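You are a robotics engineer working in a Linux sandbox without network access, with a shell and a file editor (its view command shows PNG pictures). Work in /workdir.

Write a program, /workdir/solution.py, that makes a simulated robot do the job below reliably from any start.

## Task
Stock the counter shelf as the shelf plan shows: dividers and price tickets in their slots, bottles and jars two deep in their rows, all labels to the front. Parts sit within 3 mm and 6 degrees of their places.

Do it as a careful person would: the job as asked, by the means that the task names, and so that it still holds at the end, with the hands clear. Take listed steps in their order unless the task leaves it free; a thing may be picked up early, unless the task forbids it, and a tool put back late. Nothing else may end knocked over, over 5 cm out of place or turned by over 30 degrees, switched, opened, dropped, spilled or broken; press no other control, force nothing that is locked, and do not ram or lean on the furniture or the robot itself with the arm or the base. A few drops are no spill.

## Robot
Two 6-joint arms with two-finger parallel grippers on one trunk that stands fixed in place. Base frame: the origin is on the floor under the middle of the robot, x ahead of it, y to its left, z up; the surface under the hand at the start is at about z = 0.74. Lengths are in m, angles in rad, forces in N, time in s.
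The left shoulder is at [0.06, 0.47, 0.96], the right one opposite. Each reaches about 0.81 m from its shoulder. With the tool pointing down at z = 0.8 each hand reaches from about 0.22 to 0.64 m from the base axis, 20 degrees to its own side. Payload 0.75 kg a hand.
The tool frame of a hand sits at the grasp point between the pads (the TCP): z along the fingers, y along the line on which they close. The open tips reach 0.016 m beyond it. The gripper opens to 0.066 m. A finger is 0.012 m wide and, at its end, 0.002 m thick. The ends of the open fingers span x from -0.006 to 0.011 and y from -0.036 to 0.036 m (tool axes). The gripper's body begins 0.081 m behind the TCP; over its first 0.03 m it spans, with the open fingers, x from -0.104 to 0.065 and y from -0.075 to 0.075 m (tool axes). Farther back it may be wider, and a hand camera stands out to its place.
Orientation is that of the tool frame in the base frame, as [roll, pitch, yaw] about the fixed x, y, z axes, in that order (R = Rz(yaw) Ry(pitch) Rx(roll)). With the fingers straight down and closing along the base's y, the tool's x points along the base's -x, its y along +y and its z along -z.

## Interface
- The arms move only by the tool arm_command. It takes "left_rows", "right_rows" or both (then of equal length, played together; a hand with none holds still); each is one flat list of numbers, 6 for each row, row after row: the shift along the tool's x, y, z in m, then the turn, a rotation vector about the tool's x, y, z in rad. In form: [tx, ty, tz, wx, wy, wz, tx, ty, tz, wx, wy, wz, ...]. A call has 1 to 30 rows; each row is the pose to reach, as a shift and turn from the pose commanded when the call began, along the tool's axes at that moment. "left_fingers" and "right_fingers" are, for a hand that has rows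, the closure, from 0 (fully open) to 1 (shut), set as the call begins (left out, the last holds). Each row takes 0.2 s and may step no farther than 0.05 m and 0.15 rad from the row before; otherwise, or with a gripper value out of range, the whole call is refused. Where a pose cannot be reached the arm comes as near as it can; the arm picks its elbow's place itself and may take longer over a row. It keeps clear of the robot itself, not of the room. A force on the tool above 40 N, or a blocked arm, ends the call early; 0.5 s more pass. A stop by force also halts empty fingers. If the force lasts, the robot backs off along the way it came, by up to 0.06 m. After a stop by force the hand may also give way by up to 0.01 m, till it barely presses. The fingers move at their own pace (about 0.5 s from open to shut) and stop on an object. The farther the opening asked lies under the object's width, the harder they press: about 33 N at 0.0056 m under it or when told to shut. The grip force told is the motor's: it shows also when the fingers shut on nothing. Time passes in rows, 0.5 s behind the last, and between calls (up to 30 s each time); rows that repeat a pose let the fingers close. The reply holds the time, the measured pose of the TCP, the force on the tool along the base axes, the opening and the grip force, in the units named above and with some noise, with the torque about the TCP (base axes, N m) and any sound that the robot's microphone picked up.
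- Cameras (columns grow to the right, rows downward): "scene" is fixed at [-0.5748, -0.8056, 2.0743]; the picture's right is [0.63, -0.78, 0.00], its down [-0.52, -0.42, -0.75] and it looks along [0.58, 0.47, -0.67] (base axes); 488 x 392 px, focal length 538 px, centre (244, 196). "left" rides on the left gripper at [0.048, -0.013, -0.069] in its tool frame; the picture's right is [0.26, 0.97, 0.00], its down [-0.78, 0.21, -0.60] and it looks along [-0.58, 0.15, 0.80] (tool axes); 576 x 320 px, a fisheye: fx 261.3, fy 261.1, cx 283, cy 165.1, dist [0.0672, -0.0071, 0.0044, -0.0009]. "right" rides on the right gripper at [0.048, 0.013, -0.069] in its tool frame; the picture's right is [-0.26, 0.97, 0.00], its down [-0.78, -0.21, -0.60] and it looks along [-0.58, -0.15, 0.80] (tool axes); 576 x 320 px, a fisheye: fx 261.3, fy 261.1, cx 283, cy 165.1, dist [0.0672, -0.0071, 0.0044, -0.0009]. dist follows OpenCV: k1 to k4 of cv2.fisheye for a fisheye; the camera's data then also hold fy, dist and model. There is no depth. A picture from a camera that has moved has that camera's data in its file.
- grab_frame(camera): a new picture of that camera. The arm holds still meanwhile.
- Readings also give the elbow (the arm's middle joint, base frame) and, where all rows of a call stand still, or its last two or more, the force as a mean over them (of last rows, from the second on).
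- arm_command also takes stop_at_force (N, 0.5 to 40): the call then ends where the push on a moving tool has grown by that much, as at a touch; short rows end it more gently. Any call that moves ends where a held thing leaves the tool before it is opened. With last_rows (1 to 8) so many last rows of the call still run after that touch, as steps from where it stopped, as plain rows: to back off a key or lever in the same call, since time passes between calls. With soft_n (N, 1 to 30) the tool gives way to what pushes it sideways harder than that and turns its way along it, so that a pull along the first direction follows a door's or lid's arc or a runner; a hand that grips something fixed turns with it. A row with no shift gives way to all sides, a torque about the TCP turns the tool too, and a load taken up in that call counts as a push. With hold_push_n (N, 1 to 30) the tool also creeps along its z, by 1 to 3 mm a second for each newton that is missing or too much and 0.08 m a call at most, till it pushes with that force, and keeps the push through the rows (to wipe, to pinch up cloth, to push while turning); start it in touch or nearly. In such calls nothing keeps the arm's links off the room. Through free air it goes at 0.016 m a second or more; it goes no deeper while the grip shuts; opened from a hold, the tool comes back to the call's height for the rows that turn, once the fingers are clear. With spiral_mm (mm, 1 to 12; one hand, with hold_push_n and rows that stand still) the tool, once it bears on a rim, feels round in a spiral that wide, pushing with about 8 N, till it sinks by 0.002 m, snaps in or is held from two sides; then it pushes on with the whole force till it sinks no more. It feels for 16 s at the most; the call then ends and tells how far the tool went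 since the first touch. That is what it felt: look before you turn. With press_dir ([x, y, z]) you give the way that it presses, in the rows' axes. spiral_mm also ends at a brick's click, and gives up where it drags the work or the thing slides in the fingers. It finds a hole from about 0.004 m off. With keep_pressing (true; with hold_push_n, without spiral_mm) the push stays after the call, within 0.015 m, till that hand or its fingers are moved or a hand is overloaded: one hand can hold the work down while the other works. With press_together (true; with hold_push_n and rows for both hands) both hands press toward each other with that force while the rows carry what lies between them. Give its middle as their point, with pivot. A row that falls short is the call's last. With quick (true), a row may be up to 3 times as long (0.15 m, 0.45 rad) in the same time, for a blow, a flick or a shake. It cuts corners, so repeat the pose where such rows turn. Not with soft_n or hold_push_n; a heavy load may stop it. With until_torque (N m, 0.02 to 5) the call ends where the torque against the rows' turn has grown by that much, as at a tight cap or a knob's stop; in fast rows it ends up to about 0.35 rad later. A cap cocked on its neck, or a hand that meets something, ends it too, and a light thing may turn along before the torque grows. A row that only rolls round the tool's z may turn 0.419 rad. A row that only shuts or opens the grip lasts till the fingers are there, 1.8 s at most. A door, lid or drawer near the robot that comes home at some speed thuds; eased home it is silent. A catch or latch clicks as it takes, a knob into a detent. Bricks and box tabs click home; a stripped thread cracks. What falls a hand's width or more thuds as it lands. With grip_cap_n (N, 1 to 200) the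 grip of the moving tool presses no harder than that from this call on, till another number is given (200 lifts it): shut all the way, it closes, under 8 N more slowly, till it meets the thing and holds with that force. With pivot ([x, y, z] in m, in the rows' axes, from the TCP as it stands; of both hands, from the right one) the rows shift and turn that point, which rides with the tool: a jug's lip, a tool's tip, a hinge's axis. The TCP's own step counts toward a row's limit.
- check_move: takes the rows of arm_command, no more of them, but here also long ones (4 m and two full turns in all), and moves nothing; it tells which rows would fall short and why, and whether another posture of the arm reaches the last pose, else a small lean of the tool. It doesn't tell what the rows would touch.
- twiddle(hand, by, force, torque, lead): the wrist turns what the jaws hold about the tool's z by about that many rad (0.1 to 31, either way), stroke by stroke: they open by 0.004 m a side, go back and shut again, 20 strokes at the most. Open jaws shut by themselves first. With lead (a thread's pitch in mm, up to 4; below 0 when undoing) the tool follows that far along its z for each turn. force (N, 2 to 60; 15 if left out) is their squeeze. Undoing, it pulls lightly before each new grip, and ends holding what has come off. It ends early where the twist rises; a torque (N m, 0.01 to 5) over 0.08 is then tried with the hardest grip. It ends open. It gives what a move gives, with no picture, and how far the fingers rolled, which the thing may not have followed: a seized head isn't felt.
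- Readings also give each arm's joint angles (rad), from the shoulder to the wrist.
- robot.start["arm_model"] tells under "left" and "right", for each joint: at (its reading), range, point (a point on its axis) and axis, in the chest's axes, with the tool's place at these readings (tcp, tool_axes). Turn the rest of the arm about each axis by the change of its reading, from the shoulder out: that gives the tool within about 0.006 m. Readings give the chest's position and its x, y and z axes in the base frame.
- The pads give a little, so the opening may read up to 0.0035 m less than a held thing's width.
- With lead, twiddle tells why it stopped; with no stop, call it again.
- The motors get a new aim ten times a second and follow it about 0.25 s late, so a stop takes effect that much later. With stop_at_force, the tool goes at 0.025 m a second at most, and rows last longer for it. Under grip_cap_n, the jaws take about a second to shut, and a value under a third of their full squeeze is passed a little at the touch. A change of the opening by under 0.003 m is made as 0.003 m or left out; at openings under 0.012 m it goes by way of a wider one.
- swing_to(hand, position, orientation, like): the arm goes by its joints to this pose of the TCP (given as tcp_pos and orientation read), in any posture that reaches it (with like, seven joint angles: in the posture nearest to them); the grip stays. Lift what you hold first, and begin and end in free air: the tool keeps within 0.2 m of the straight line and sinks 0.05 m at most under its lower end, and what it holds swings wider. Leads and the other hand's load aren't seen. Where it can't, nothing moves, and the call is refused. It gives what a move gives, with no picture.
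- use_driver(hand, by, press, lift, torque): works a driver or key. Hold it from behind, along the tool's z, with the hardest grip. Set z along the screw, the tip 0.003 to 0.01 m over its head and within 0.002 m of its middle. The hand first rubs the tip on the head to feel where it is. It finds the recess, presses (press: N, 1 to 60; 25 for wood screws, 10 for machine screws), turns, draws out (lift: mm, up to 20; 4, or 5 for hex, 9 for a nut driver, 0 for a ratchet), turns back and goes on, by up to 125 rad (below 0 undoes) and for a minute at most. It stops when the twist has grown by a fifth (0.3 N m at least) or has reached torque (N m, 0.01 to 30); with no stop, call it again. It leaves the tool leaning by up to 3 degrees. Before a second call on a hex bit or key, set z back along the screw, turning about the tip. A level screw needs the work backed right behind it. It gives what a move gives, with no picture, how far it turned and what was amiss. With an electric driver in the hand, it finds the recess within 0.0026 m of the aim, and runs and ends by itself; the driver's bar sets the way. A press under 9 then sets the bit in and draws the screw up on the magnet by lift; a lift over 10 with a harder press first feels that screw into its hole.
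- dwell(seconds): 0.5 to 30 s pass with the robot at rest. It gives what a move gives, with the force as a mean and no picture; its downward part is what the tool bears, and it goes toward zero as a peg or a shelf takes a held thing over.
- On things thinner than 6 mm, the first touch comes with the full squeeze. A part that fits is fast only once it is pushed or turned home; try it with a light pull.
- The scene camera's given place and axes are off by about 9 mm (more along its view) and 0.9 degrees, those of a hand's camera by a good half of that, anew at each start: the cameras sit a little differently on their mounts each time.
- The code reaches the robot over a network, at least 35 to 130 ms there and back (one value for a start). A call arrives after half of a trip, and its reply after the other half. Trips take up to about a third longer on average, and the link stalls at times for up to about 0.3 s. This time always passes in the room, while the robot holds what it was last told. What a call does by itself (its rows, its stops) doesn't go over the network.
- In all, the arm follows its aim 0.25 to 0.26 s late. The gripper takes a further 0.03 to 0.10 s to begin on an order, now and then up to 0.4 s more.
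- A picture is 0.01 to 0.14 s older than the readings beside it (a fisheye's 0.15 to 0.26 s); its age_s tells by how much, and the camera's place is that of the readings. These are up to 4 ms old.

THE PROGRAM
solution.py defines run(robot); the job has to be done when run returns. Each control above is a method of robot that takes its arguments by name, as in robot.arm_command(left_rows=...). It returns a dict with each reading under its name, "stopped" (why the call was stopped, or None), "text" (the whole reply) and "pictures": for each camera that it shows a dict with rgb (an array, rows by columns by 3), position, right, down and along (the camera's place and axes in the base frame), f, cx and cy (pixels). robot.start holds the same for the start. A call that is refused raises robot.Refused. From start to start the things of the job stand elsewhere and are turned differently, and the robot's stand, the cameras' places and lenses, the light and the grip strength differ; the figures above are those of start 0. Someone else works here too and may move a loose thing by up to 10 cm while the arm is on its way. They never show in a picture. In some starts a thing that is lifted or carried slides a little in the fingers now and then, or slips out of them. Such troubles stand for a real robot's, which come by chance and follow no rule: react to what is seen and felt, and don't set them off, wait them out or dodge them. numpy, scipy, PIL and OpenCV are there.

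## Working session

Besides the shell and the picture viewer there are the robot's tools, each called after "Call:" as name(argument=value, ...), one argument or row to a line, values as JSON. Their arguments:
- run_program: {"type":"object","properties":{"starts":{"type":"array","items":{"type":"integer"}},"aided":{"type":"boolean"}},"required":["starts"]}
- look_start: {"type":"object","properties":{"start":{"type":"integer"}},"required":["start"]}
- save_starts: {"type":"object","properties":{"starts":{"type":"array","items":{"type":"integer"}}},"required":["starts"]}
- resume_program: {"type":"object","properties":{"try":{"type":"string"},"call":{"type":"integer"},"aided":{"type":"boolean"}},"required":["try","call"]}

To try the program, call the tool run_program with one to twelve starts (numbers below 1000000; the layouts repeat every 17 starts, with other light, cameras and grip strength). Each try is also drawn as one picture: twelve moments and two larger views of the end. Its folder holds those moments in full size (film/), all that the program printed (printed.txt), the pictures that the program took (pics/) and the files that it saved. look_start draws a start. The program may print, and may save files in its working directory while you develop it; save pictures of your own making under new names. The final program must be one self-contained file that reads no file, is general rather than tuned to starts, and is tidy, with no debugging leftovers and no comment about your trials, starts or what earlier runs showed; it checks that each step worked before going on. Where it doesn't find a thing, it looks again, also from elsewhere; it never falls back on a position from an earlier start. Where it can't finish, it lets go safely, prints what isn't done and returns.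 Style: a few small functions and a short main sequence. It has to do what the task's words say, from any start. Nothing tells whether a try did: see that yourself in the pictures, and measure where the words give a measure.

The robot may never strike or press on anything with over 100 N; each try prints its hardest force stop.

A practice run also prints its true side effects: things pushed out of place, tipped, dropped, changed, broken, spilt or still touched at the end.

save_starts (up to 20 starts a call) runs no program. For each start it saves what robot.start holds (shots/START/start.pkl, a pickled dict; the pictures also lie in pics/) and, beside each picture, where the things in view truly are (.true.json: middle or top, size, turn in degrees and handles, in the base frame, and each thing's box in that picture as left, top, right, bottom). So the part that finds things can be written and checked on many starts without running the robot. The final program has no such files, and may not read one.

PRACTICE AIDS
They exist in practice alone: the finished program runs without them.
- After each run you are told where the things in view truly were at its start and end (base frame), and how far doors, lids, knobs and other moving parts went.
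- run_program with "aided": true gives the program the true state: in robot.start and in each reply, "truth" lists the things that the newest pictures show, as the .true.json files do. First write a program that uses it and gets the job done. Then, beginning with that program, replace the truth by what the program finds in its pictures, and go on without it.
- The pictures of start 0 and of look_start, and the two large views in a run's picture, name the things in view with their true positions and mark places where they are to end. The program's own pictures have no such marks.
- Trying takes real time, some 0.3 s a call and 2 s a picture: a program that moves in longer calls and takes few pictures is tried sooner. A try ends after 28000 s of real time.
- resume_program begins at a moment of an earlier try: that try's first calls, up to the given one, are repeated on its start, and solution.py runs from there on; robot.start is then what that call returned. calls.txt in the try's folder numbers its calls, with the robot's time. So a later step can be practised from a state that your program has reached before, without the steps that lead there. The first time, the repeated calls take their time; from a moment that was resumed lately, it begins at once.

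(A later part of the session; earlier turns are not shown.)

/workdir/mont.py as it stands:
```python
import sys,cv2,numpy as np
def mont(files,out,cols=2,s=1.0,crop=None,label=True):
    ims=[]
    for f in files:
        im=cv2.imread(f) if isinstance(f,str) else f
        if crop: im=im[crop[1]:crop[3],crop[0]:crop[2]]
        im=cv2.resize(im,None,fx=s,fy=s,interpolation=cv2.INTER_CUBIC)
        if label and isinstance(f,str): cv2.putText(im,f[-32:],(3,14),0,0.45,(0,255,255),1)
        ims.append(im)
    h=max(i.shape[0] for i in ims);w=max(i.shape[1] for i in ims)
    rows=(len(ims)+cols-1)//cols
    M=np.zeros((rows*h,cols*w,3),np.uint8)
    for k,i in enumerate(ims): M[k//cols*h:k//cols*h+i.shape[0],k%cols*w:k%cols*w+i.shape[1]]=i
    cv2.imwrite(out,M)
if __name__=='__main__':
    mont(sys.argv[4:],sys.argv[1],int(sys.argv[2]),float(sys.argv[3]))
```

```bash
cd /workdir && cat src/g_scene.py src/h_plan.py
```

```text
# ---------------------------------------------------------------- the scene

FIXTURES = SHELF + [block((-.3, -.8, .7), (.6, .8, FLOOR)), block((.25, -.8, .7), (.6, .15, 1.02))]
UNDERFOOT = SHELF + [block((-.3, -.8, .7), (.6, .8, .759)), block((0, -OUTER, .7), (DEPTH, OUTER, FLOOR))]


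def on_shelf(T):
    return -.012 < T[0, 3] < DEPTH + .02 and abs(T[1, 3]) < OUTER + .012


class Scene:
    """The two arms and the goods that have been found."""

    def __init__(self, robot):
        self.arms, self.things = (Arm(robot, 'left'), Arm(robot, 'right')), []
        self.arms[0].other, self.arms[1].other = self.arms[::-1]

    def nearest(self, point):
        return min(self.arms, key=lambda arm: np.linalg.norm(arm.shoulder - point))

    def goods(self, but=None):
        return [solid for thing in self.things if thing is not but for solid in thing.solids()]

    def holder(self, thing):
        return next((arm for arm in self.arms if arm.load is thing), None)

    def vacant(self, place, thing):
        return gap(np.array([(*place[:2, 3], FLOOR + .03)]), np.zeros(1), self.goods(thing)) > .012

    def obstacles(self, arm, but=None):
        """All that the arm has to keep clear of."""
        return FIXTURES + self.goods(but or arm.load) + arm.other.solids()

    def anchored(self, view):
        """The view with its camera's place corrected by the shelf's edges, if enough of them show."""
        T, _, share = track_shelf(view, view.T, (5, 3, 2, 2), self.goods() + view.screens, (.0015,) * 3 + (.005,) * 3)
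        if share > .6:
            view.T = T
        return view

    def prepare(self):
        """Lift both hands clear, and calibrate one arm after the other."""
        for arm in self.arms:
            arm.swing(arm.joints(shifted(arm.T, Z * max(1.06 - arm.T[2, 3], 0))))
        for arm in self.arms:
            arm.swing(arm.joints(arm.home))
        for arm in self.arms:
            calibrate(arm)
            self.park(arm, unsurveyed())

    def park(self, arm, solids=()):
        """Send an arm home; the other goes first if it stands in the way."""
        home = arm.joints(arm.home)
        if abs(home - arm.target).max() > .2:
            if not arm.route(arm.target, home, self.obstacles(arm) + [*solids], arm.opening):
                arm.other.go(arm.other.joints(arm.other.home), self.obstacles(arm.other) + [*solids])
            arm.go(home, self.obstacles(arm) + [*solids])

    def sort_out(self, kind, views, count):
        """Of all that looks like this kind in any of the views, the ones that hold up best in all of them."""
        found, out = {}, []
        for view in views:
            for T in kind.candidates(view, np.array(kind.SOUGHT_AT), .28)[:12]:
                thing, known = kind(T), UNDERFOOT + self.goods()
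                if view.shows(T[None, :3, 3], known)[0] and all(np.linalg.norm((T - other.T)[:3, 3]) > .006 for other in found):
                    thing.T, found[thing] = thing.track(views, known, T, kind.STANDING, reaches=(6, 4, 3, 2))
        for thing in sorted(found, key=found.get, reverse=True):
            known, marks = self.goods() + [solid for other in out for solid in other.solids()], thing.marks()
            if (len(out) < count and found[thing] > .5 and gap(marks, np.zeros(len(marks)), known) > .002 and thing.identify(views, UNDERFOOT + known)
                    and sum(type(other) is kind and other.name == thing.name for other in self.things + out) < kind.ALIKE):
                out.append(thing)
        return out

    def survey(self, kind):
        """Find the things of this kind that are not yet stocked, from as many sides as it takes."""
        self.things = [thing for thing in self.things if not isinstance(thing, kind) or on_shelf(thing.T)]
        count = kind.COUNT - sum(isinstance(thing, kind) for thing in self.things)
        middle, views, found = np.array(kind.SOUGHT_AT), [], []
        for toward in kind.SEEN_FROM:
            arm = self.nearest(middle + .1 * np.array(toward))
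            self.park(arm.other, unsurveyed())
            marks = middle + lattice(np.linspace(-1, 1, 5), np.linspace(-1, 1, 7), [0]) * kind.SPREAD
            arm.face(marks, toward, .28, self.obstacles(arm) + unsurveyed())
            views.append(arm.look())
            found = self.sort_out(kind, views, count)
            if len(found) == count and len(views) > 2:
                break
            if found:
                middle = (middle + 2 * np.mean([thing.T[:3, 3] for thing in found], 0)) / 3
        self.things += found
# ---------------------------------------------------------------- choosing grasps

INSET = .003


def backed_off(T):
    """The tool's pose before it takes a thing and after it has left it."""
    return shifted(T, .02 * Z - .042 * T[..., :3, 2])


def usable(kind, grasps):
    """Which grasps keep the hand itself off the thing."""
    out = True
    for side in (1, -1):
        points, radii = hand_balls(kind.OPENING, side)
        out = out & (gap(apply(grasps, points), radii, kind(np.eye(4)).solids()) > .003)
    return out


def strain(arm, T, thing, solids):
    """How hard it is for the arm to take or leave a thing with each of these tool poses: 0 at ease, inf not at all."""
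    q = arm.joints(np.array([T, backed_off(T), lifted(thing, T)]))
    ease = np.minimum((comfort(q).min(0) + .03) / .25, 1)
    for posture in q[:2]:
        fit = ease > 0
        ease[fit] = np.minimum(ease[fit], (arm.clearance(posture[fit], thing.OPENING, solids) - .002) / .01)
    return np.where(ease > 0, (1 - ease) ** 2, np.inf)


def lifted(thing, T):
    """A pose raised by as much as draws the thing clear of what it stands in."""
    return shifted(T, Z * thing.LIFT)


def can_carry(scene, arm, thing, grasp, goal):
    return arm.route(*arm.joints(np.array([lifted(thing, thing.T), lifted(thing, goal)]) @ grasp), FIXTURES + scene.goods(thing),
                     thing.OPENING, thing.solids(inv(grasp))) is not None


def plan_container(scene, thing, goal):
    """The arm, the grasp and the place for a container's next move. Where one move cannot turn the label far enough,
    it is set down on the way, where it stood or on a free place of the shelf."""
    grasps, costs = thing.grasps()
    costs = np.where(usable(type(thing), grasps[:, 0]), costs, np.inf)[:, None]
    solids, step = FIXTURES + scene.goods(thing), 2 * np.pi / TURNS
    needed = wrap(yaw_of(goal) - yaw_of(thing.T))
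    steps = round(needed / step)
    rolled = (np.arange(TURNS)[:, None] + np.arange(TURNS)) % TURNS
    free = [p for p in lattice(ROWS, sum(LANES.values(), ()), [FLOOR + thing.HEIGHT])
            if scene.vacant(pose(p), thing) and np.linalg.norm(p - goal[:3, 3]) > .01]
    start = upright(*thing.T[:3, 3], steps * step - needed)

    def strains(T):
        return np.array([strain(arm, T @ grasps, thing, solids) + costs for arm in scene.arms], np.float32)

    def moves(a, b):
        """Costs by turn, arm, tilt and roll, and heading."""
        return 1 + a + np.moveaxis(b[..., rolled], 2, 0)

    first, places, there = strains(start), [], []
    for more in [goal[:3, 3]], [thing.T[:3, 3], *free]:
        places, there = places + more, there + [strains(pose(p)) for p in more]
        hops = np.array([[moves(a, b).min((1, 2, 3)) for b in there] for a in there])
        to_go = np.full((len(places), TURNS), np.inf)
        to_go[0, 0] = 0
        for _ in range(5):
            to_go = np.minimum(to_go, (hops[..., None] + to_go[:, rolled[-np.arange(TURNS)]]).min((1, 2)))
        total = np.array([moves(first, b) + rest[(steps - np.arange(TURNS)) % TURNS, None, None, None] for b, rest in zip(there, to_go)])
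        for _ in range(12):
            place, by, hand, k, heading = np.unravel_index(total.argmin(), total.shape)
            if total.min() > (2.3 if len(places) == 1 else 99):
                break
            grasp = inv(thing.T) @ start @ grasps[k, heading]
            target = upright(*places[place], yaw_of(goal) + (by - steps) * step)
            if can_carry(scene, scene.arms[hand], thing, grasp, target):
                return scene.arms[hand], grasp, target
            total[place, :, hand, k, np.arange(heading - 2, heading + 3) % TURNS] = np.inf
    raise Trouble(f'no hand can bring the {thing} to its place')


def entry(thing, slot, hold, dip):
    """The tool's pose that puts a plate's lower corner nearest to the fingers at the mouth of a slot, INSET from the slot's end,
    with the plate dipped by this angle. Gives that corner in the tool frame, and the way toward that end."""
    near = np.copysign(1, apply(inv(hold), PAD)[0])
    corner = np.array([near * thing.LENGTH / 2, 0, -thing.HEIGHT])
    tilted = pose(corner + (-near * INSET, 0, thing.SUNK), turn(1, near * dip)) @ pose(-corner)
    return slot @ tilted @ inv(hold), apply(hold, corner), near * slot[:3, 0]


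def slot_strain(scene, arm, thing, slot, grasps):
    entering = np.array([entry(thing, slot, inv(grasp), thing.DIP)[0] for grasp in grasps])
    return np.maximum(*(strain(arm, T, thing, FIXTURES + scene.goods(thing)) for T in (slot @ grasps, entering)))


def meeting_place(scene):
    """Where a plate goes from one hand to the other, in free air between the shoulders."""
    return upright(*(scene.arms[0].shoulder + scene.arms[1].shoulder)[:2] / 2 + (.27, 0), .95, -np.pi / 2)


def placing_grasps(scene, arm, thing, place):
    """The grasps with which this arm can put a plate into its slot, and their costs."""
    grasps, costs = thing.grasps()
    costs = np.where(usable(type(thing), grasps), costs, np.inf) + np.min([slot_strain(scene, arm, thing, slot, grasps) for slot in thing.ways(place)], 0)
    return grasps[costs < np.inf], costs[costs < np.inf]


def plan_taking(giver, q, thing, T, placing):
    """The cost and the grasp with which the other hand best takes a plate at T from the giver in the posture q."""
    grasps, costs = placing
    total = costs + strain(giver.other, T @ grasps, thing, giver.solids(q, thing.OPENING))
    return total.min(initial=np.inf), grasps[total.argmin()] if len(grasps) else None


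def plan_plate(scene, thing, place):
    """The arm and the grasp with which to pick a plate up, and whether to pass it on to the other hand."""
    solids, meeting, options = FIXTURES + scene.goods(thing), meeting_place(scene), []
    placing = {arm: placing_grasps(scene, arm, thing, place) for arm in scene.arms}
    for arm, (grasps, costs) in placing.items():
        options += [(cost, arm, grasp, False) for cost, grasp in zip(costs + strain(arm, thing.T @ grasps, thing, solids), grasps)]
    if min([option[0] for option in options], default=np.inf) > .8:
        grasps, costs = thing.grasps()
        for arm in scene.arms:
            giving = np.where(usable(type(thing), grasps), costs, np.inf) + sum(strain(arm, T @ grasps, thing, solids) for T in (thing.T, meeting))
            for k in np.argsort(giving)[:min(40, (giving < np.inf).sum())]:
                taking = plan_taking(arm, arm.joints(meeting @ grasps[k]), thing, meeting, placing[arm.other])[0]
                options.append((.4 + giving[k] + taking, arm, grasps[k], True))
    cost, *plan = min(options, key=lambda option: option[0], default=[np.inf])
    if cost == np.inf:
        raise Trouble(f'no hand can bring the {thing} to its slot')
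    return plan
```

```bash
cd /workdir && cat src/i_moves.py src/j_main.py dev/full.py dev/rec.py dev/common.py
```

```text
# ---------------------------------------------------------------- moves

LEVEL_TWISTS = lattice(*[np.linspace(-.008, .008, 17)] * 2, [0], [0], [0], np.radians(np.arange(-4, 5)))
PLANE_TWISTS = lattice(np.linspace(-.012, .012, 17), [0], np.linspace(-.012, .012, 17), [0], np.radians(np.arange(-10, 11)), [0])


def slid(hold, toward):
    """A hold after as much of the change toward another as a load can make by sliding and turning between the pads."""
    pad = pose(PAD)
    return nudge(pad, between(pad, toward @ inv(hold) @ pad) * (1, 0, 1, 0, 1, 0)) @ inv(pad) @ hold


def refine(scene, thing, views, frame=None):
    """Fit a thing's pose afresh: as one that stands, or as one that slides and turns in the xz plane of a frame."""
    solids, holder = UNDERFOOT + scene.goods(thing), scene.holder(thing)
    frame = holder.T @ pose(PAD) if holder else frame
    frame, twists, spread = (thing.T, LEVEL_TWISTS, thing.STANDING) if frame is None else (frame, PLANE_TWISTS, thing.HELD)
    T, share = thing.track(views, solids, frame, spread, thing.search(views, solids, frame, twists))
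    if share < .45:
        raise Trouble(f'the {thing} is not seen where it should be')
    thing.T = T
    if holder:
        holder.hold = slid(holder.hold, inv(holder.T) @ T) if isinstance(thing, Plate) else inv(holder.T) @ T


def read_label(scene, thing, views):
    """Set a container's name and the turn about its axis from its label. Tells whether the label could be read."""
    solids, holder = UNDERFOOT + scene.goods(thing), scene.holder(thing)
    thing.identify(views, solids)
    angle, score = thing.read_label(views, solids)
    if score > .6:
        thing.T = thing.T @ upright(0, 0, 0, angle)
        if holder:
            holder.hold = inv(holder.T) @ thing.T
    return score > .6


def look_again(scene, thing, arm):
    """Pictures of a thing in or under this hand: the other hand's, and its own unless that shows the thing edge-on."""
    return [scene.anchored(hand.look()) for hand in (arm.other, arm)[:1 if isinstance(thing, Plate) else 2]]


def inspect(scene, arm):
    """Let the other hand look at the load from the side, and fit where it sits in the fingers."""
    thing, other = arm.load, arm.other
    side = arm.T[:3, 1] * np.sign(arm.T[:3, 1] @ (other.shoulder - thing.T[:3, 3] - .3 * X))
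    other.face(thing.marks(), side + (-.5, 0, .5), .1 + thing.HEIGHT / 2, scene.obstacles(other))
    views = look_again(scene, thing, arm)
    refine(scene, thing, views)
    return views


def take(scene, arm, thing, grasp):
    """Close a hand on a thing, after one more look from just before it."""
    arm.grip(thing.OPENING)
    arm.go(arm.joints(backed_off(thing.T @ grasp)), scene.obstacles(arm))
    refine(scene, thing, [arm.look()])
    arm.line(thing.T @ grasp)
    arm.settle(arm.target, PAD, (.0015, .0015, .003), 3)
    arm.grip(0)
    if abs(arm.opening - thing.GRIPPED) > .002 + .05 * thing.GRIPPED:
        raise Trouble(f'the {arm.name} hand has not caught the {thing}')
    arm.load, arm.hold = thing, slid(inv(grasp), inv(arm.T) @ thing.T)


def pick(scene, arm, thing, grasp):
    scene.park(arm.other)
    take(scene, arm, thing, grasp)
    arm.line(lifted(thing, arm.tool(arm.target)), .005)


def carry(scene, arm, T):
    """Bring the load to this pose."""
    scene.park(arm.other)
    arm.go(arm.joints(T @ inv(arm.hold)), scene.obstacles(arm))


def release(arm, away=None):
    """Open a hand and draw it back, or shift it by away."""
    thing, arm.load, T = arm.load, None, arm.tool(arm.target)
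    arm.grip(thing.OPENING)
    arm.line(backed_off(T) if away is None else shifted(T, away), .008)


def hand_over(scene, giver, place):
    """Pass a plate to the other hand, which takes it as suits its slot."""
    thing, taker = giver.load, giver.other
    carry(scene, giver, meeting_place(scene))
    inspect(scene, giver)
    cost, grasp = plan_taking(giver, giver.q, thing, thing.T, placing_grasps(scene, taker, thing, place))
    if cost == np.inf:
        raise Trouble(f'the {taker.name} hand cannot take the {thing} over')
    take(scene, taker, thing, grasp)
    release(giver, .08 * giver.side * Y + .015 * Z)


def bear_down(arm, tool, point, deepest):
    """Lower a point of the tool frame through its place till it bears on something with a few newtons, or is this deep."""
    free = arm.miss(arm.target, point)[2]
    for depth in np.arange(-.001, deepest + .008, .0015):
        arm.follow([arm.raised(tool, -depth)])
        trailing = arm.miss(arm.target, point)[2]
        if trailing > max(free, 0) + .0025 or depth - trailing > deepest:
            break


def slide_in(arm, slot, short, sweep=.007):
    """Lower one corner of a plate into a slot, aiming short of it by this much; if it lands on the rim, sweep it across till it
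    drops in. Then draw it to the slot's end, lower the other corner and push the plate home. Tells whether it went in."""
    thing = arm.load
    tool, corner, along = entry(thing, slot, arm.hold, thing.DIP)
    axes = np.array([along, slot[:3, 1] * np.sign(slot[:3, 1] @ (slot[:3, 3] - arm.shoulder)), -Z])
    dip, start = thing.DIP * thing.LENGTH, shifted(tool, -short * axes[1])

    def corner_at(T):
        return axes @ (apply(T, corner) - apply(tool, corner))

    def move(to, pace=.002, tool=tool):
        arm.line(shifted(tool, to @ axes), pace)
        return corner_at(arm.T)[2]

    arm.line(shifted(start, Z * .01))
    arm.settle(arm.raised(start, .003), corner, abs(slot[:3, :3]) @ (.0015, .0006, .002), 3)
    bear_down(arm, start, corner, .003)
    if corner_at(arm.T)[2] < .0025:
        move(corner_at(arm.tool(arm.target)) + (0, sweep, .0005), .0008)
    aside = corner_at(arm.T)[1]
    if move((0, aside, .6 * dip + .001)) < .0025:
        return False
    move((INSET + .0025, aside, .6 * dip + .002))
    move((INSET + .002, aside, dip + .003))
    move((INSET + .001, aside, thing.SUNK + .004), .003, entry(thing, slot, arm.hold, 0)[0])
    return thing.off(slot) < 1


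def insert(scene, arm, place):
    """Put the plate that a hand holds into its slot."""
    thing = arm.load
    slot = min(thing.ways(place), key=lambda slot: slot_strain(scene, arm, thing, slot, inv(arm.hold)[None])[0])
    for short in .0003, .002, .0003, .004:
        carry(scene, arm, lifted(thing, slot))
        inspect(scene, arm)
        if slide_in(arm, slot, short):
            refine(scene, thing, look_again(scene, thing, arm))
            if thing.off(place) < 1:
                release(arm)
                return refine(scene, thing, look_again(scene, thing, arm), thing.T)
        arm.line(lifted(thing, arm.tool(arm.target)), .005)
    raise Trouble(f'the {thing} does not go into its slot')


def set_down(scene, arm, place):
    """Stand a container on a place, with its label turned as nearly as the arm can as the place asks."""
    thing = arm.load
    carry(scene, arm, lifted(thing, place))
    read_label(scene, thing, inspect(scene, arm))
    turns = np.radians(np.arange(-90, 91, 2))
    tools = place @ pose((0, 0, 0), turn(2, turns)) @ inv(arm.hold)
    tool = tools[np.argmin(abs(turns) + 99 * (strain(arm, tools, thing, FIXTURES + scene.goods(thing)) > 1))]
    arm.line(lifted(thing, tool))
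    arm.line(shifted(tool, Z * .014), .008)
    foot = apply(arm.hold, (0, 0, -thing.HEIGHT))
    arm.settle(arm.raised(tool, .005), foot, (.0009, .0009, .002))
    bear_down(arm, tool, foot, .012)
    release(arm)
    thing.T = upright(*apply(thing.T, (0, 0, -thing.HEIGHT))[:2], place[2, 3], yaw_of(thing.T))
    views = look_again(scene, thing, arm)
    refine(scene, thing, views)
    read_label(scene, thing, views)


# ---------------------------------------------------------------- the job

def next_place(scene, thing):
    for place in thing.places():
        if scene.vacant(place, thing):
            return place
    raise Trouble(f'no place is free for the {thing}')


def move_plate(scene, thing):
    place = next_place(scene, thing)
    arm, grasp, passing = plan_plate(scene, thing, place)
    pick(scene, arm, thing, grasp)
    if passing:
        hand_over(scene, arm, place)
    insert(scene, scene.holder(thing), place)
    thing.stocked = thing.off(place) < (1 if isinstance(thing, Plate) else .7)


def move_container(scene, thing):
    if not on_shelf(thing.T):
        arm = scene.nearest(thing.T[:3, 3])
        scene.park(arm.other)
        for toward in (-1, 0, .6), (-.7, -.7, .6), (-.7, .7, .6):
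            arm.face(thing.marks(), toward, .1 + thing.HEIGHT / 2, scene.obstacles(arm))
            views = [arm.look()]
            refine(scene, thing, views)
            if read_label(scene, thing, views):
                break
    place = next_place(scene, thing)
    arm, grasp, target = plan_container(scene, thing, place)
    pick(scene, arm, thing, grasp)
    set_down(scene, arm, target)
    thing.stocked = thing.off(place) < (1 if isinstance(thing, Plate) else .7)


def stock(scene, kind):
    for _ in range(kind.COUNT + 4):
        waiting = [thing for thing in scene.things if isinstance(thing, kind) and not thing.stocked]
        if not waiting:
            return
        thing = min(waiting, key=lambda thing: thing.T[0, 3] - on_shelf(thing.T))
        (move_plate if isinstance(thing, Plate) else move_container)(scene, thing)


def run(robot):
    scene = Scene(robot)
    scene.prepare()
    for kind in Divider, Ticket, Bottle, Jar:
        scene.survey(kind)
    for kind in Divider, Ticket, Bottle, Jar:
        stock(scene, kind)
    for arm in scene.arms:
        scene.park(arm)
_run = run


@recorded
def run(robot):
    try:
        _run(robot)
    finally:
        print(' '.join(n['kind'][0] + '-+'[int(n['stocked'])] for n in NOTES if n['tag'] == 'moved'))
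        robot.grab_frame(camera='scene')
import pickle, traceback, time
np.set_printoptions(precision=4, suppress=True, linewidth=200)
LOG = []
NOTES = []


class Recorder:
    def __init__(self, robot):
        self.robot, self.start, self.Refused = robot, robot.start, robot.Refused
        self.keep('start', {}, robot.start)

    def keep(self, name, args, reply):
        r = dict(reply)
        r['pictures'] = {k: {a: b for a, b in p.items() if a != 'rgb'} for k, p in (reply.get('pictures') or {}).items()}
        LOG.append((name, args, r))

    def __getattr__(self, name):
        def call(**args):
            try:
                reply = getattr(self.robot, name)(**args)
            except self.robot.Refused as e:
                LOG.append((name, args, {'refused': str(e)}))
                raise
            self.keep(name, dict(args), reply)
            if reply.get('stopped'):
                print('STOP', len(LOG) - 1, reply['stopped'][:90])
            return reply
        return call


def note(tag, **what):
    NOTES.append(dict(what, tag=tag, call=len(LOG) - 1))


def arm_state(a, first=True):
    if first:
        return dict(arm_state(a, False), partner=arm_state(a.other, False))
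    return {k: np.copy(v) if isinstance(v, np.ndarray) else v for k, v in vars(a).items() if k in ('name', 'base', 'offset', 'mount', 'q', 'opening', 'command', 'heading', 'bias', 'target', 'hold')}


def recorded(main):
    def run(robot):
        try:
            main(Recorder(robot))
        except Exception:
            t = traceback.format_exc(); note("crash", text=t); print(t.strip().split("\n")[-1][:150])
        finally:
            pickle.dump((LOG, NOTES), open('log.pkl', 'wb'))
    return run



rad = np.radians
SCENE = []


def mm(x):
    return ' '.join('%.1f' % (v * 1e3) for v in np.ravel(x))


def tw(x):
    return mm(x[:3]) + '/' + ' '.join('%.1f' % v for v in np.degrees(x[3:]))


def things_state():
    return [(type(t).__name__, t.name, t.T.copy()) for s in SCENE for t in s.things]


def hook(owner, name):
    def wrap_it(new):
        old = getattr(owner, name) if not isinstance(owner, dict) else owner[name]
        f = lambda *a, **k: new(old, *a, **k)
        owner.__setitem__(name, f) if isinstance(owner, dict) else setattr(owner, name, f)
    return wrap_it


@hook(Scene, '__init__')
def _(old, self, robot):
    old(self, robot); SCENE[:] = [self]


@hook(Arm, 'look')
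def _(old, self):
    import sys
    v = old(self); v.call = len(LOG) - 1
    names, f = [], sys._getframe()
    while f:
        if f.f_code.co_name not in ('_', '<lambda>', 'look_again', '<listcomp>'): names.append(f.f_code.co_name)
        f = f.f_back
    note('look', why=names[0], arm=arm_state(self), things=things_state())
    return v


@hook(Scene, 'prepare')
def _(old, self):
    old(self)
    for a in self.arms: note('cal', arm=arm_state(a))


@hook(Scene, 'sort_out')
def _(old, self, kind, views, count):
    t = time.process_time(); out = old(self, kind, views, count)
    note('sort', kind=kind.__name__, views=[v.call for v in views], count=count, things=things_state(), found=[(t.name, t.T.copy()) for t in out], cpu=time.process_time() - t)
    return out


def say(*a):
    note('say', text=' '.join(map(str, a)))


@hook(globals(), 'refine')
def _(old, scene, thing, views, frame=None):
    import sys
    h = scene.holder(thing); T0 = thing.T.copy(); why = sys._getframe(2).f_code.co_name
    rec = dict(why=why, kind=type(thing).__name__, name=thing.name, index=scene.things.index(thing), before=T0, views=[v.call for v in views], frame=frame,
               holder=h and arm_state(h), things=things_state())
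    try:
        old(scene, thing, views, frame)
    finally:
        note('refine', after=thing.T.copy(), share=SHARE[0], **rec)


SHARE = [0]


@hook(Thing, 'track')
def _(old, *a, **k):
    out = old(*a, **k); SHARE[0] = out[1]; return out


@hook(Container, 'read_label')
def _(old, self, views, solids=()):
    out = old(self, views, solids); note('label', kind=type(self).__name__, name=self.name, angle=out[0], score=out[1], T=self.T.copy(), views=[v.call for v in views]); return out


@hook(Arm, 'settle')
def _(old, self, target, point, within, tries=5):
    n = len(LOG); ok = old(self, target, point, within, tries)
    note('settle', ok=ok, calls=len(LOG) - n, miss=self.miss(target, point), arm=arm_state(self), load=self.load and type(self.load).__name__); return ok


@hook(Arm, 'follow')
def _(old, self, path, *a, **k):
    old(self, path, *a, **k); note('follow', name=self.name, q=self.q, target=self.target, command=self.command, heading=self.heading, bias=self.bias, load=self.load and type(self.load).__name__)


for _name in 'move_plate', 'move_container':
    @hook(globals(), _name)
    def _(old, scene, thing):
        note('move', kind=type(thing).__name__, name=thing.name, T=thing.T.copy())
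        try:
            old(scene, thing)
        finally:
            place = min(thing.places(), key=thing.off)
            note('moved', kind=type(thing).__name__, name=thing.name, T=thing.T.copy(), stocked=thing.stocked, off=min(between(np.array(thing.ways(place)), thing.T), key=np.linalg.norm))
```

```bash
cd /workdir && cat build.py tl.py ov.py | head -150; python3 build.py dev/rec.py dev/common.py dev/full.py; ls tries 2>/dev/null | tail -5; ls
```

```text
"""build.py [dev files...]: lib.py = src/*; solution.py = src/* (+ dev files)"""
import sys,glob
src=''.join(open(f).read() for f in sorted(glob.glob('/workdir/src/*.py')))
open('/workdir/lib.py','w').write(src)
if sys.argv[1:]==['final']: open('/workdir/solution.py','w').write(src)
elif sys.argv[1:]: open('/workdir/solution.py','w').write(src+'\n'+'\n'.join(open('/workdir/'+f).read() for f in sys.argv[1:]))
"tl.py run [first last]: timeline"
import sys
from off import *
r=Run(sys.argv[1]);a,b=([int(x) for x in sys.argv[2:4]]+[99999] if sys.argv[2:] else [0,99999])[:2]
for n in r.notes:
    c=n['call'];t=n['tag']
    if not a<=c<=b: continue
    if t=='move': print('==',c,n['kind'],n['name'],mm(n['T'][:3,3]))
    elif t=='moved': print(' =>',c,n['stocked'],tw(n['off']))
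    elif t=='refine':
        tr=truth_at(r,c,n['kind'],n['after'])
        print('  ',c,n['why'][:8],'%.2f'%n['share'],'d',tw(between(n['before'],n['after'])),'| err %s %.1f'%(mm(tr[0]),tr[1]) if tr else '')
    elif t=='label': print('  ',c,'label',n['name'],'%.0f %.2f'%(np.degrees(n['angle']),n['score']))
    elif t=='settle': print('  ',c,'settle',n['arm']['name'][0],n['ok'],n['calls'],mm(n['miss']))
    elif t=='sort': print('  ',c,'sort',n['kind'],len(n['views']),[x and x[:3] for x,_ in n['found']])
    elif t=='say': print('  ',c,'*',n['text'])
    elif t=='crash': print(n['text'][-int(os.environ.get('TB',300)):])
"ov.py run call...: overlays of the refine notes at these calls"
import sys
from off import *
r=Run(sys.argv[1]);ims=[]
for n in r.tagged('refine'):
    if str(n['call']) in sys.argv[2:]: ims+=overlay(r,n,which=os.environ.get('W','after'))
if os.path.exists('tmp/a.png'): os.remove('tmp/a.png')
mont(ims,'/workdir/tmp/a.png',4)
build.py
cam.py
dev
ex1.py
ex2.py
ex3.py
kin.py
lib.py
mlib.py
mont.py
off.py
ov.py
pics
plot.py
runs
shots
solution.py
src
start0
tl.py
tmp
vis.py
```

Call:
run_program(
  starts=[0,3,8,13],
  aided=true,
)

```text
start 0: the program ran to its end; ended at 570 s after 238 calls; force stops 0; side effects: promo ticket tandoori is still touched; picture: runs/017_start0/film.png
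truly, at the start (base frame, m): shelf divider middle [0.411, 0.341, 0.778], turned 13.0 degrees; shelf divider middle [0.42, 0.304, 0.778], turned 13.0 degrees; shelf divider middle [0.429, 0.267, 0.778], turned 13.0 degrees; shelf divider middle [0.437, 0.23, 0.778], turned 13.0 degrees; herb price ticket middle [0.378, 0.078, 0.772], turned -98.0 degrees; cheese price ticket middle [0.366, -0.004, 0.772], turned -98.0 degrees; coriander price ticket middle [0.354, -0.087, 0.772], turned -98.0 degrees; tandoori price ticket middle [0.343, -0.169, 0.772], turned -98.0 degrees; coriander sauce bottle middle [0.619, 0.32, 0.842], turned -69.0 degrees; coriander sauce bottle middle [0.6, 0.247, 0.842], turned -114.0 degrees; coriander sauce bottle middle [0.692, 0.301, 0.842], turned -154.0 degrees; coriander sauce bottle middle [0.673, 0.228, 0.842], turned -84.0 degrees; herb dip jar middle [0.382, -0.296, 0.788], turned -136.0 degrees; tandoori dip jar middle [0.359, -0.377, 0.788], turned -91.0 degrees; cheese dip jar middle [0.464, -0.319, 0.788], turned -66.0 degrees; herb dip jar middle [0.441, -0.4, 0.788], turned -101.0 degrees
truly, at the end (base frame, m): shelf divider middle [0.52, 0.095, 0.788], turned 0.0 degrees; shelf divider middle [0.52, 0.015, 0.788], turned 0.0 degrees; shelf divider middle [0.52, -0.065, 0.788], turned -180.0 degrees; shelf divider middle [0.52, -0.145, 0.788], turned 180.0 degrees; herb price ticket middle [0.378, 0.078, 0.772], turned -98.0 degrees; cheese price ticket middle [0.366, -0.005, 0.772], turned -98.0 degrees; coriander price ticket middle [0.355, -0.087, 0.772], turned -98.0 degrees; tandoori price ticket middle [0.44, -0.025, 0.825], turned -90.0 degrees; coriander sauce bottle middle [0.619, 0.32, 0.842], turned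 -69.0 degrees; coriander sauce bottle middle [0.6, 0.247, 0.842], turned -114.0 degrees; coriander sauce bottle middle [0.692, 0.301, 0.842], turned -154.0 degrees; coriander sauce bottle middle [0.673, 0.228, 0.842], turned -84.0 degrees; herb dip jar middle [0.382, -0.296, 0.788], turned -136.0 degrees; tandoori dip jar middle [0.359, -0.377, 0.788], turned -91.0 degrees; cheese dip jar middle [0.464, -0.319, 0.788], turned -66.0 degrees; herb dip jar middle [0.441, -0.4, 0.788], turned -101.0 degrees
D+ D+ D+ D+ T-
Refused: it found no way there; nothing moved

start 3: the program ran to its end; ended at 1130 s after 544 calls; force stops 0; side effects: none; picture: runs/017_start3/film.png
truly, at the start (base frame, m): shelf divider middle [0.418, 0.458, 0.778], turned 0.0 degrees; shelf divider middle [0.417, 0.42, 0.778], turned 0.0 degrees; shelf divider middle [0.417, 0.382, 0.778], turned 0.0 degrees; shelf divider middle [0.417, 0.344, 0.778], turned 0.0 degrees; herb price ticket middle [0.308, 0.169, 0.772], turned -75.0 degrees; cheese price ticket middle [0.329, 0.088, 0.772], turned -75.0 degrees; coriander price ticket middle [0.35, 0.008, 0.772], turned -75.0 degrees; tandoori price ticket middle [0.371, -0.072, 0.772], turned -75.0 degrees; coriander sauce bottle middle [0.565, 0.456, 0.842], turned -63.0 degrees; coriander sauce bottle middle [0.555, 0.381, 0.842], turned -108.0 degrees; coriander sauce bottle middle [0.64, 0.446, 0.842], turned -148.0 degrees; coriander sauce bottle middle [0.63, 0.371, 0.842], turned -78.0 degrees; herb dip jar middle [0.407, -0.211, 0.788], turned -139.0 degrees; tandoori dip jar middle [0.379, -0.29, 0.788], turned -94.0 degrees; cheese dip jar middle [0.487, -0.238, 0.788], turned -69.0 degrees; herb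 dip jar middle [0.459, -0.318, 0.788], turned -104.0 degrees
truly, at the end (base frame, m): shelf divider middle [0.52, 0.115, 0.788], turned 0.0 degrees; shelf divider middle [0.52, -0.045, 0.788], turned 0.0 degrees; shelf divider middle [0.519, 0.035, 0.788], turned 0.0 degrees; shelf divider middle [0.52, 0.195, 0.788], turned 0.0 degrees; herb price ticket middle [0.44, -0.005, 0.794], turned -90.0 degrees; cheese price ticket middle [0.44, -0.085, 0.794], turned -90.0 degrees; coriander price ticket middle [0.44, 0.196, 0.794], turned -90.0 degrees; tandoori price ticket middle [0.44, 0.075, 0.794], turned -90.0 degrees; coriander sauce bottle middle [0.555, 0.235, 0.868], turned -88.0 degrees; coriander sauce bottle middle [0.554, 0.155, 0.868], turned -89.0 degrees; coriander sauce bottle middle [0.64, 0.446, 0.842], turned -148.0 degrees; coriander sauce bottle middle [0.486, 0.154, 0.868], turned -86.0 degrees; herb dip jar middle [0.407, -0.211, 0.788], turned -139.0 degrees; tandoori dip jar middle [0.379, -0.29, 0.788], turned -94.0 degrees; cheese dip jar middle [0.487, -0.238, 0.788], turned -69.0 degrees; herb dip jar middle [0.459, -0.318, 0.788], turned -104.0 degrees
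D+ D+ D+ D+ T+ T+ T+ T+ B- B- B- B- B- B+ B+ B-
<run_path>.Trouble: the coriander bottle is not seen where it should be

start 8: the program ran to its end; ended at 618 s after 252 calls; force stops 0; side effects: promo ticket tandoori is still touched; picture: runs/017_start8/film.png
truly, at the start (base frame, m): shelf divider middle [0.404, 0.333, 0.778], turned 12.0 degrees; shelf divider middle [0.412, 0.296, 0.778], turned 12.0 degrees; shelf divider middle [0.421, 0.258, 0.778], turned 12.0 degrees; shelf divider middle [0.429, 0.221, 0.778], turned 12.0 degrees; herb price ticket middle [0.38, 0.082, 0.772], turned -91.0 degrees; cheese price ticket middle [0.379, -0.001, 0.772], turned -91.0 degrees; coriander price ticket middle [0.378, -0.084, 0.772], turned -91.0 degrees; tandoori price ticket middle [0.376, -0.167, 0.772], turned -91.0 degrees; coriander sauce bottle middle [0.6, 0.35, 0.842], turned -61.0 degrees; coriander sauce bottle middle [0.592, 0.275, 0.842], turned -106.0 degrees; coriander sauce bottle middle [0.676, 0.342, 0.842], turned -146.0 degrees; coriander sauce bottle middle [0.667, 0.267, 0.842], turned -76.0 degrees; herb dip jar middle [0.405, -0.31, 0.788], turned -139.0 degrees; tandoori dip jar middle [0.379, -0.389, 0.788], turned -94.0 degrees; cheese dip jar middle [0.486, -0.337, 0.788], turned -69.0 degrees; herb dip jar middle [0.459, -0.417, 0.788], turned -104.0 degrees
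truly, at the end (base frame, m): shelf divider middle [0.57, 0.095, 0.788], turned 180.0 degrees; shelf divider middle [0.57, 0.015, 0.788], turned 0.0 degrees; shelf divider middle [0.57, -0.065, 0.788], turned -180.0 degrees; shelf divider middle [0.57, -0.145, 0.788], turned 180.0 degrees; herb price ticket middle [0.38, 0.083, 0.772], turned -91.0 degrees; cheese price ticket middle [0.379, 0.0, 0.772], turned -91.0 degrees; coriander price ticket middle [0.377, -0.083, 0.772], turned -91.0 degrees; tandoori price ticket middle [0.497, -0.024, 0.81], turned -90.0 degrees; coriander sauce bottle middle [0.6, 0.35, 0.842], turned -61.0 degrees; coriander sauce bottle middle [0.592, 0.275, 0.842], turned -106.0 degrees; coriander sauce bottle middle [0.676, 0.342, 0.842], turned -146.0 degrees; coriander sauce bottle middle [0.667, 0.267, 0.842], turned -76.0 degrees; herb dip jar middle [0.405, -0.31, 0.788], turned -139.0 degrees; tandoori dip jar middle [0.379, -0.389, 0.788], turned -94.0 degrees; cheese dip jar middle [0.486, -0.337, 0.788], turned -69.0 degrees; herb dip jar middle [0.459, -0.417, 0.788], turned -104.0 degrees
D+ D+ D+ D+ T-
<run_path>.Trouble: the right arm does not reach that far

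start 13: the program ran to its end; ended at 584 s after 236 calls; force stops 0; side effects: promo ticket tandoori is still touched; promo ticket tandoori does not stay where it was left; picture: runs/017_start13/film.png
truly, at the start (base frame, m): shelf divider middle [0.366, 0.268, 0.778], turned 9.0 degrees; shelf divider middle [0.372, 0.231, 0.778], turned 9.0 degrees; shelf divider middle [0.378, 0.193, 0.778], turned 9.0 degrees; shelf divider middle [0.384, 0.156, 0.778], turned 9.0 degrees; herb price ticket middle [0.309, 0.054, 0.772], turned -92.0 degrees; cheese price ticket middle [0.307, -0.029, 0.772], turned -92.0 degrees; coriander price ticket middle [0.305, -0.112, 0.772], turned -92.0 degrees; tandoori price ticket middle [0.302, -0.195, 0.772], turned -92.0 degrees; coriander sauce bottle middle [0.611, 0.285, 0.842], turned -71.0 degrees; coriander sauce bottle middle [0.59, 0.212, 0.842], turned -116.0 degrees; coriander sauce bottle middle [0.684, 0.264, 0.842], turned -156.0 degrees; coriander sauce bottle middle [0.662, 0.191, 0.842], turned -86.0 degrees; herb dip jar middle [0.466, -0.373, 0.788], turned -141.0 degrees; tandoori dip jar middle [0.436, -0.451, 0.788], turned -96.0 degrees; cheese dip jar middle [0.546, -0.403, 0.788], turned -71.0 degrees; herb dip jar middle [0.516, -0.482, 0.788], turned -106.0 degrees
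truly, at the end (base frame, m): shelf divider middle [0.52, 0.045, 0.788], turned -180.0 degrees; shelf divider middle [0.52, -0.035, 0.788], turned 0.0 degrees; shelf divider middle [0.52, -0.115, 0.788], turned 180.0 degrees; shelf divider middle [0.52, -0.195, 0.788], turned 180.0 degrees; herb price ticket middle [0.309, 0.054, 0.772], turned -91.0 degrees; cheese price ticket middle [0.307, -0.028, 0.772], turned -91.0 degrees; coriander price ticket middle [0.305, -0.111, 0.772], turned -91.0 degrees; tandoori price ticket middle [0.439, -0.073, 0.817], turned -90.0 degrees; coriander sauce bottle middle [0.611, 0.285, 0.842], turned -71.0 degrees; coriander sauce bottle middle [0.59, 0.212, 0.842], turned -116.0 degrees; coriander sauce bottle middle [0.684, 0.264, 0.842], turned -156.0 degrees; coriander sauce bottle middle [0.662, 0.191, 0.842], turned -86.0 degrees; herb dip jar middle [0.466, -0.373, 0.788], turned -141.0 degrees; tandoori dip jar middle [0.436, -0.451, 0.788], turned -96.0 degrees; cheese dip jar middle [0.546, -0.403, 0.788], turned -71.0 degrees; herb dip jar middle [0.516, -0.482, 0.788], turned -106.0 degrees
D+ D+ D+ D+ T-
Refused: it found no way there; nothing moved
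```

```bash
cd /workdir; export OMP_NUM_THREADS=1 OPENBLAS_NUM_THREADS=1; cat off.py; for s in 0 8 13; do echo "#### $s"; TB=900 python3 tl.py 017_start$s 200; done; python3 tmp/tx3.py 'runs/017*'
```

```text
"""offline helpers"""
from lib import *
import pickle,glob,json,os
from mont import mont
np.set_printoptions(precision=4,suppress=True,linewidth=200)
class NOBODY:
    solids=staticmethod(lambda:[])
class Run:
    def __init__(s,d):
        s.dir=d if d.startswith('/') else '/workdir/runs/'+d;s.log,s.notes=pickle.load(open(s.dir+'/log.pkl','rb'));s.start=s.log[0][2]
        files=sorted([f for f in glob.glob(s.dir+'/pics/*.png') if not os.path.basename(f).startswith('000')],key=lambda f:int(os.path.basename(f).split('_')[0]))
        calls=[i for i,l in enumerate(s.log) if l[0]=='grab_frame'];s.files=dict(zip(calls[::-1],files[::-1]))
    def picture(s,n,name):
        p=dict(s.log[n][2]['pictures'][name]);p['rgb']=cv2.imread(s.files[n])[...,::-1].copy();return p
    def arm(s,state):
        a=Arm(s,state['name']);vars(a).update({k:v for k,v in state.items() if k!='partner'});a.other=s.arm(state['partner']) if 'partner' in state else NOBODY;return a
    def view(s,note,key='arm'):
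        a=s.arm(note[key]);n=note['call']
        while a.name not in s.log[n][2].get('pictures',{}): n-=1
        v=View(s.picture(n,a.name),a);v.call=n;return v
    def tagged(s,tag,name=None): return [n for n in s.notes if n['tag']==tag and (name is None or n['arm']['name']==name)]
def bgr(v,s=1,gamma=1):
    im=(255*(v.rgb[...,::-1].clip(0,255)/255)**gamma).astype(np.uint8)
    return cv2.resize(im,None,fx=s,fy=s,interpolation=cv2.INTER_CUBIC) if s!=1 else np.ascontiguousarray(im)
def dots(im,uv,s=1,c=(0,255,0),r=1):
    for u in np.reshape(uv,(-1,2)): cv2.circle(im,tuple(np.int32((u+.5)*s).tolist()),r,c,-1)
    return im
def truth(start):
    T={}
    for f in glob.glob(f'/workdir/shots/{start%17}/pics/*.true.json'):
        for t in json.load(open(f))['things']: T[(t['name'],tuple(t['centre']))]=t
    return list(T.values())
def true_base(r):
    l,rr=[r.arm(r.tagged('cal',h)[-1]['arm']).shoulder for h in('left','right')]
    d=l-rr;yaw=np.arctan2(d[1],d[0])-np.pi/2;m=(l+rr)/2
    return upright(m[0],m[1],0,yaw)@pose((-.06,0,0))
def things(r,start,word):
    B=true_base(r);return [(t,B@upright(*t['centre'],np.radians(t['yaw']))) for t in truth(start) if word in t['name']]
def zoom(v,P,f=900,w=500,h=400,gamma=.7):
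    "upright pinhole picture toward P; returns image and a projector"
    e=v.T[:3,3];z=unit(np.array(P)-e);x=np.cross(z,Z) if abs(z[2])<.97 else np.cross(z,X)*-1;x=unit(x);R=np.c_[x,np.cross(z,x),z]
    g=np.stack(np.meshgrid((np.arange(w)-w/2)/f,(np.arange(h)-h/2)/f),-1);g=np.concatenate([g,np.ones((h,w,1))],-1)@R.T
    uv=v.project(e+g).astype(np.float32);im=cv2.remap(bgr(v,1,gamma),uv,None,cv2.INTER_CUBIC)
    def pr(Q):
        Q=(np.asarray(Q)-e)@R;return Q[...,:2]/Q[...,2:]*f+(w/2,h/2)
    return im,pr
SURVEYS={int(d.split('start')[1]):d for d in sorted(glob.glob('/workdir/runs/00[78]_start*'))}
def sheet(r,notes,out='/workdir/tmp/a.png',cols=4,s=1,crop=None,draw=None):
    ims=[]
    for n in notes:
        v=r.view(n);im=bgr(v,s,.75)
        if draw: draw(im,v,n)
        if crop: im=np.ascontiguousarray(im[crop[1]*s:crop[3]*s,crop[0]*s:crop[2]*s])
        cv2.putText(im,'%d %s'%(n['call'],n['tag']),(3,14),0,.5,(0,255,255),1);ims.append(im)
    mont(ims,out,cols)
def shelf_at(r):
    p=inv(true_base(r))[:2,3]*1e3;return np.array([np.round((p[0]-30)/50)*50+30,np.round((p[1]-25)/50)*50+25])/1e3
def mm(x): return ' '.join('%.1f'%(v*1e3) for v in np.ravel(x))
def tw(x): return mm(x[:3])+'/'+' '.join('%.1f'%v for v in np.degrees(x[3:]))
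KINDS={k.__name__:k for k in(Divider,Ticket,Bottle,Jar)}
def truth_at(r,call,kind,T):
    "true pose (top middle, upright assumed) of the thing nearest to T at this call"
    if not hasattr(r,'shelf'): r.shelf=shelf_at(r)
    L=r.log[call][2].get('truth')
    if not L: return None
    k=KINDS[kind];c=apply(T,(0,0,-k.HEIGHT/2));best=None
    for t in L:
        if kind.lower() in t['name']:
            p=np.array(t['centre'])-(*r.shelf,0)
            if best is None or np.linalg.norm(p-c)<np.linalg.norm(best[0]-c): best=p,t
    return best and (c-best[0],np.degrees(wrap(yaw_of(T)-np.radians(best[1]['yaw']))) if k is not Divider else np.degrees(wrap(2*(yaw_of(T)-np.radians(best[1]['yaw'])))/2),best[1])
def looks(r): return {n['call']:n for n in r.tagged('look')}
def mk(state): return [KINDS[k](T,n) for k,n,T in state]
def overlay(r,n,size=(450,340),which='after',gamma=.7):
    "zoomed pictures of a refine note, with the fitted edges"
    th=mk(n['things']);t=th.pop(n['index']);t.T=n[which];S=UNDERFOOT+[s for o in th for s in o.solids()];out=[];L=looks(r)
    for c in n['views']:
        v=r.view(L[c]);P=apply(t.T,(0,0,-t.HEIGHT/2));d=np.linalg.norm(P-v.T[:3,3])
        im,pr=zoom(v,P,min(size)*d/(max(t.HEIGHT,getattr(t,'LENGTH',0)*.8)+.04),*size,gamma)
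        e=t.visible_edges(v,t.T,S)
        if len(e):
            uv,nr,st=find_edges(v,e,inv(t.T)@v.T,2);ok=(st>2.5)&(abs(((uv-v.project(apply(t.T,e[:,:3])))*nr).sum(1))<1.2)
            dots(im,pr(apply(t.T,e[ok,:3]))-.5,1,(0,255,0),1);dots(im,pr(apply(t.T,e[~ok,:3]))-.5,1,(0,0,255),1)
        cv2.putText(im,'%d %s %s %.2f'%(c,L[c]['arm']['name'][0],n['why'],n['share']),(3,14),0,.5,(0,255,255),1);out.append(im)
    return out
#### 0
   200 settle r True 1 0.6 -0.6 -0.1
   209 inspect 0.85 d -1.9 0.4 1.1/-0.0 1.6 -0.2 | err -0.0 -0.5 0.0 0.8
   211 settle r True 1 0.2 0.4 -0.1
   220 insert 0.83 d 1.8 0.9 -0.6/0.0 -1.1 -0.4 | err -0.2 0.5 0.5 -0.0
   223 insert 0.79 d -0.1 0.3 -0.1/-0.0 -0.1 -0.1 | err -0.1 0.2 0.4 -0.2
 => 223 True -0.5 -0.2 0.4/0.0 -0.7 -0.2
== 223 Ticket tandoori -86.8 -141.7 795.9
   227 take 0.71 d -0.7 -1.4 -0.3/0.1 -0.1 -0.2 | err -0.9 3.2 -0.5 -0.0
   230 settle r True 2 0.4 0.5 -0.3
   235 inspect 0.92 d 2.0 0.5 -2.1/0.1 -0.4 -0.0 | err 1.2 0.3 0.1 0.0
 => 237 False -1.5 0.5 28.7/0.2 -4.7 0.0
^^^^^^^^^^^^^
  File "solution.py", line 439, in send
    self.swing(self.q)
    ~~~~~~~~~~^^^^^^^^
  File "solution.py", line 419, in swing
    self.read(self.robot.swing_to(hand=self.name, position=T[:3, 3].tolist(), like=np.insert(q, 2, 0).tolist(),
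              ~~~~~~~~~~~~~~~~~~~^^^^^^^^^^^^^^^^^^^^^^^^^^^^^^^^^^^^^^^^^^^^^^^^^^^^^^^^^^^^^^^^^^^^^^^^^^^^^^
                                  orientation=Rotation.from_matrix(T[:3, :3]).as_euler('xyz').tolist()))
                                  ^^^^^^^^^^^^^^^^^^^^^^^^^^^^^^^^^^^^^^^^^^^^^^^^^^^^^^^^^^^^^^^^^^^^^
  File "solution.py", line 1597, in call
    reply = getattr(self.robot, name)(**args)
           ~~~~~~~~~~~~^^
Refused: it found no way there; nothing moved

#### 8
   201 take 0.77 d -3.6 -1.2 -4.7/-0.2 -0.4 -0.0 | err -0.6 1.6 -1.3 -0.2
   203 settle r True 1 0.8 -1.2 0.2
   212 inspect 0.83 d 1.6 -0.4 0.2/-0.3 0.4 0.0 | err -0.3 -1.4 0.6 -0.4
   217 settle r False 4 -0.6 0.8 0.2
   227 insert 0.80 d 0.5 0.2 0.8/-0.1 -1.3 -0.0 | err -0.2 -0.3 1.4 0.4
   230 insert 0.75 d 0.6 0.3 -2.4/0.0 0.8 -0.1 | err -0.4 -0.5 0.0 0.3
 => 230 True 0.0 0.6 0.0/-0.1 -0.4 0.3
== 230 Ticket tandoori -103.6 -144.0 794.1
   234 take 0.78 d -1.8 0.0 -0.1/-0.2 -0.1 -0.6 | err 0.5 -0.2 -2.0 -0.1
   236 settle r True 1 0.4 0.3 1.4
   241 inspect 0.93 d 0.3 1.0 3.0/0.0 0.2 0.0 | err 0.5 -1.4 0.9 0.3
   246 settle r False 4 -0.7 -0.5 -1.9
 => 251 False -6.0 8.6 16.9/0.4 -6.8 0.3
, kind)
    ~~~~~^^^^^^^^^^^^^
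  File "solution.py", line 1565, in stock
    (move_plate if isinstance(thing, Plate) else move_container)(scene, thing)
    ~~~~~~~~~~~~~~~~~~~~~~~~~~~~~~~~~~~~~~~~~~~~~~~~~~~~~~~~~~~~^^^^^^^^^^^^^^
  File "solution.py", line 1650, in <lambda>
    f = lambda *a, **k: new(old, *a, **k)
                        ~~~^^^^^^^^^^^^^^
  File "solution.py", line 1730, in _
    old(scene, thing)
    ~~~^^^^^^^^^^^^^^
  File "solution.py", line 1538, in move_plate
    insert(scene, scene.holder(thing), place)
    ~~~~~~^^^^^^^^^^^^^^^^^^^^^^^^^^^^^^^^^^^
  File "solution.py", line 1499, in insert
    arm.line(lifted(thing, arm.tool(arm.target)), .005)
    ~~~~~~~~^^^^^^^^^^^^^^^^^^^^^^^^^^^^^^^^^^^^^^^^^^^
  File "solution.py", line 475, in line
    raise Trouble(f'the {self.name} arm does not reach that far')
<run_path>.Trouble: the right arm does not reach that far

#### 13
   205 inspect 0.86 d 0.6 0.3 0.1/0.1 1.4 0.0 | err -0.4 -0.9 -0.4 0.0
   208 settle r True 2 0.7 0.1 -0.3
   217 insert 0.86 d 1.8 0.3 -0.1/-0.0 -0.3 -0.2 | err -0.7 0.2 -0.1 -0.1
   220 insert 0.91 d -0.4 0.2 -0.6/-0.0 -1.0 -0.1 | err -0.8 -0.0 0.3 -0.2
 => 220 True 0.3 0.3 0.3/-0.4 -0.6 -0.2
== 220 Ticket tandoori -127.3 -119.7 795.9
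   224 take 0.86 d -0.8 -0.3 -0.6/0.7 -0.0 -0.5 | err 0.9 1.1 -0.7 0.3
   227 settle r True 2 -0.4 0.6 0.1
   232 inspect 0.89 d 2.3 0.5 -1.9/0.2 -0.4 0.0 | err 0.5 -0.1 0.3 0.1
 => 235 False -3.4 -0.7 20.0/-0.1 -7.5 -0.1
^^^^^^^^^^^^^
  File "solution.py", line 439, in send
    self.swing(self.q)
    ~~~~~~~~~~^^^^^^^^
  File "solution.py", line 419, in swing
    self.read(self.robot.swing_to(hand=self.name, position=T[:3, 3].tolist(), like=np.insert(q, 2, 0).tolist(),
              ~~~~~~~~~~~~~~~~~~~^^^^^^^^^^^^^^^^^^^^^^^^^^^^^^^^^^^^^^^^^^^^^^^^^^^^^^^^^^^^^^^^^^^^^^^^^^^^^^
                                  orientation=Rotation.from_matrix(T[:3, :3]).as_euler('xyz').tolist()))
                                  ^^^^^^^^^^^^^^^^^^^^^^^^^^^^^^^^^^^^^^^^^^^^^^^^^^^^^^^^^^^^^^^^^^^^^
  File "solution.py", line 1597, in call
    reply = getattr(self.robot, name)(**args)
           ~~~~~~~~~~~~^^
Refused: it found no way there; nothing moved
```

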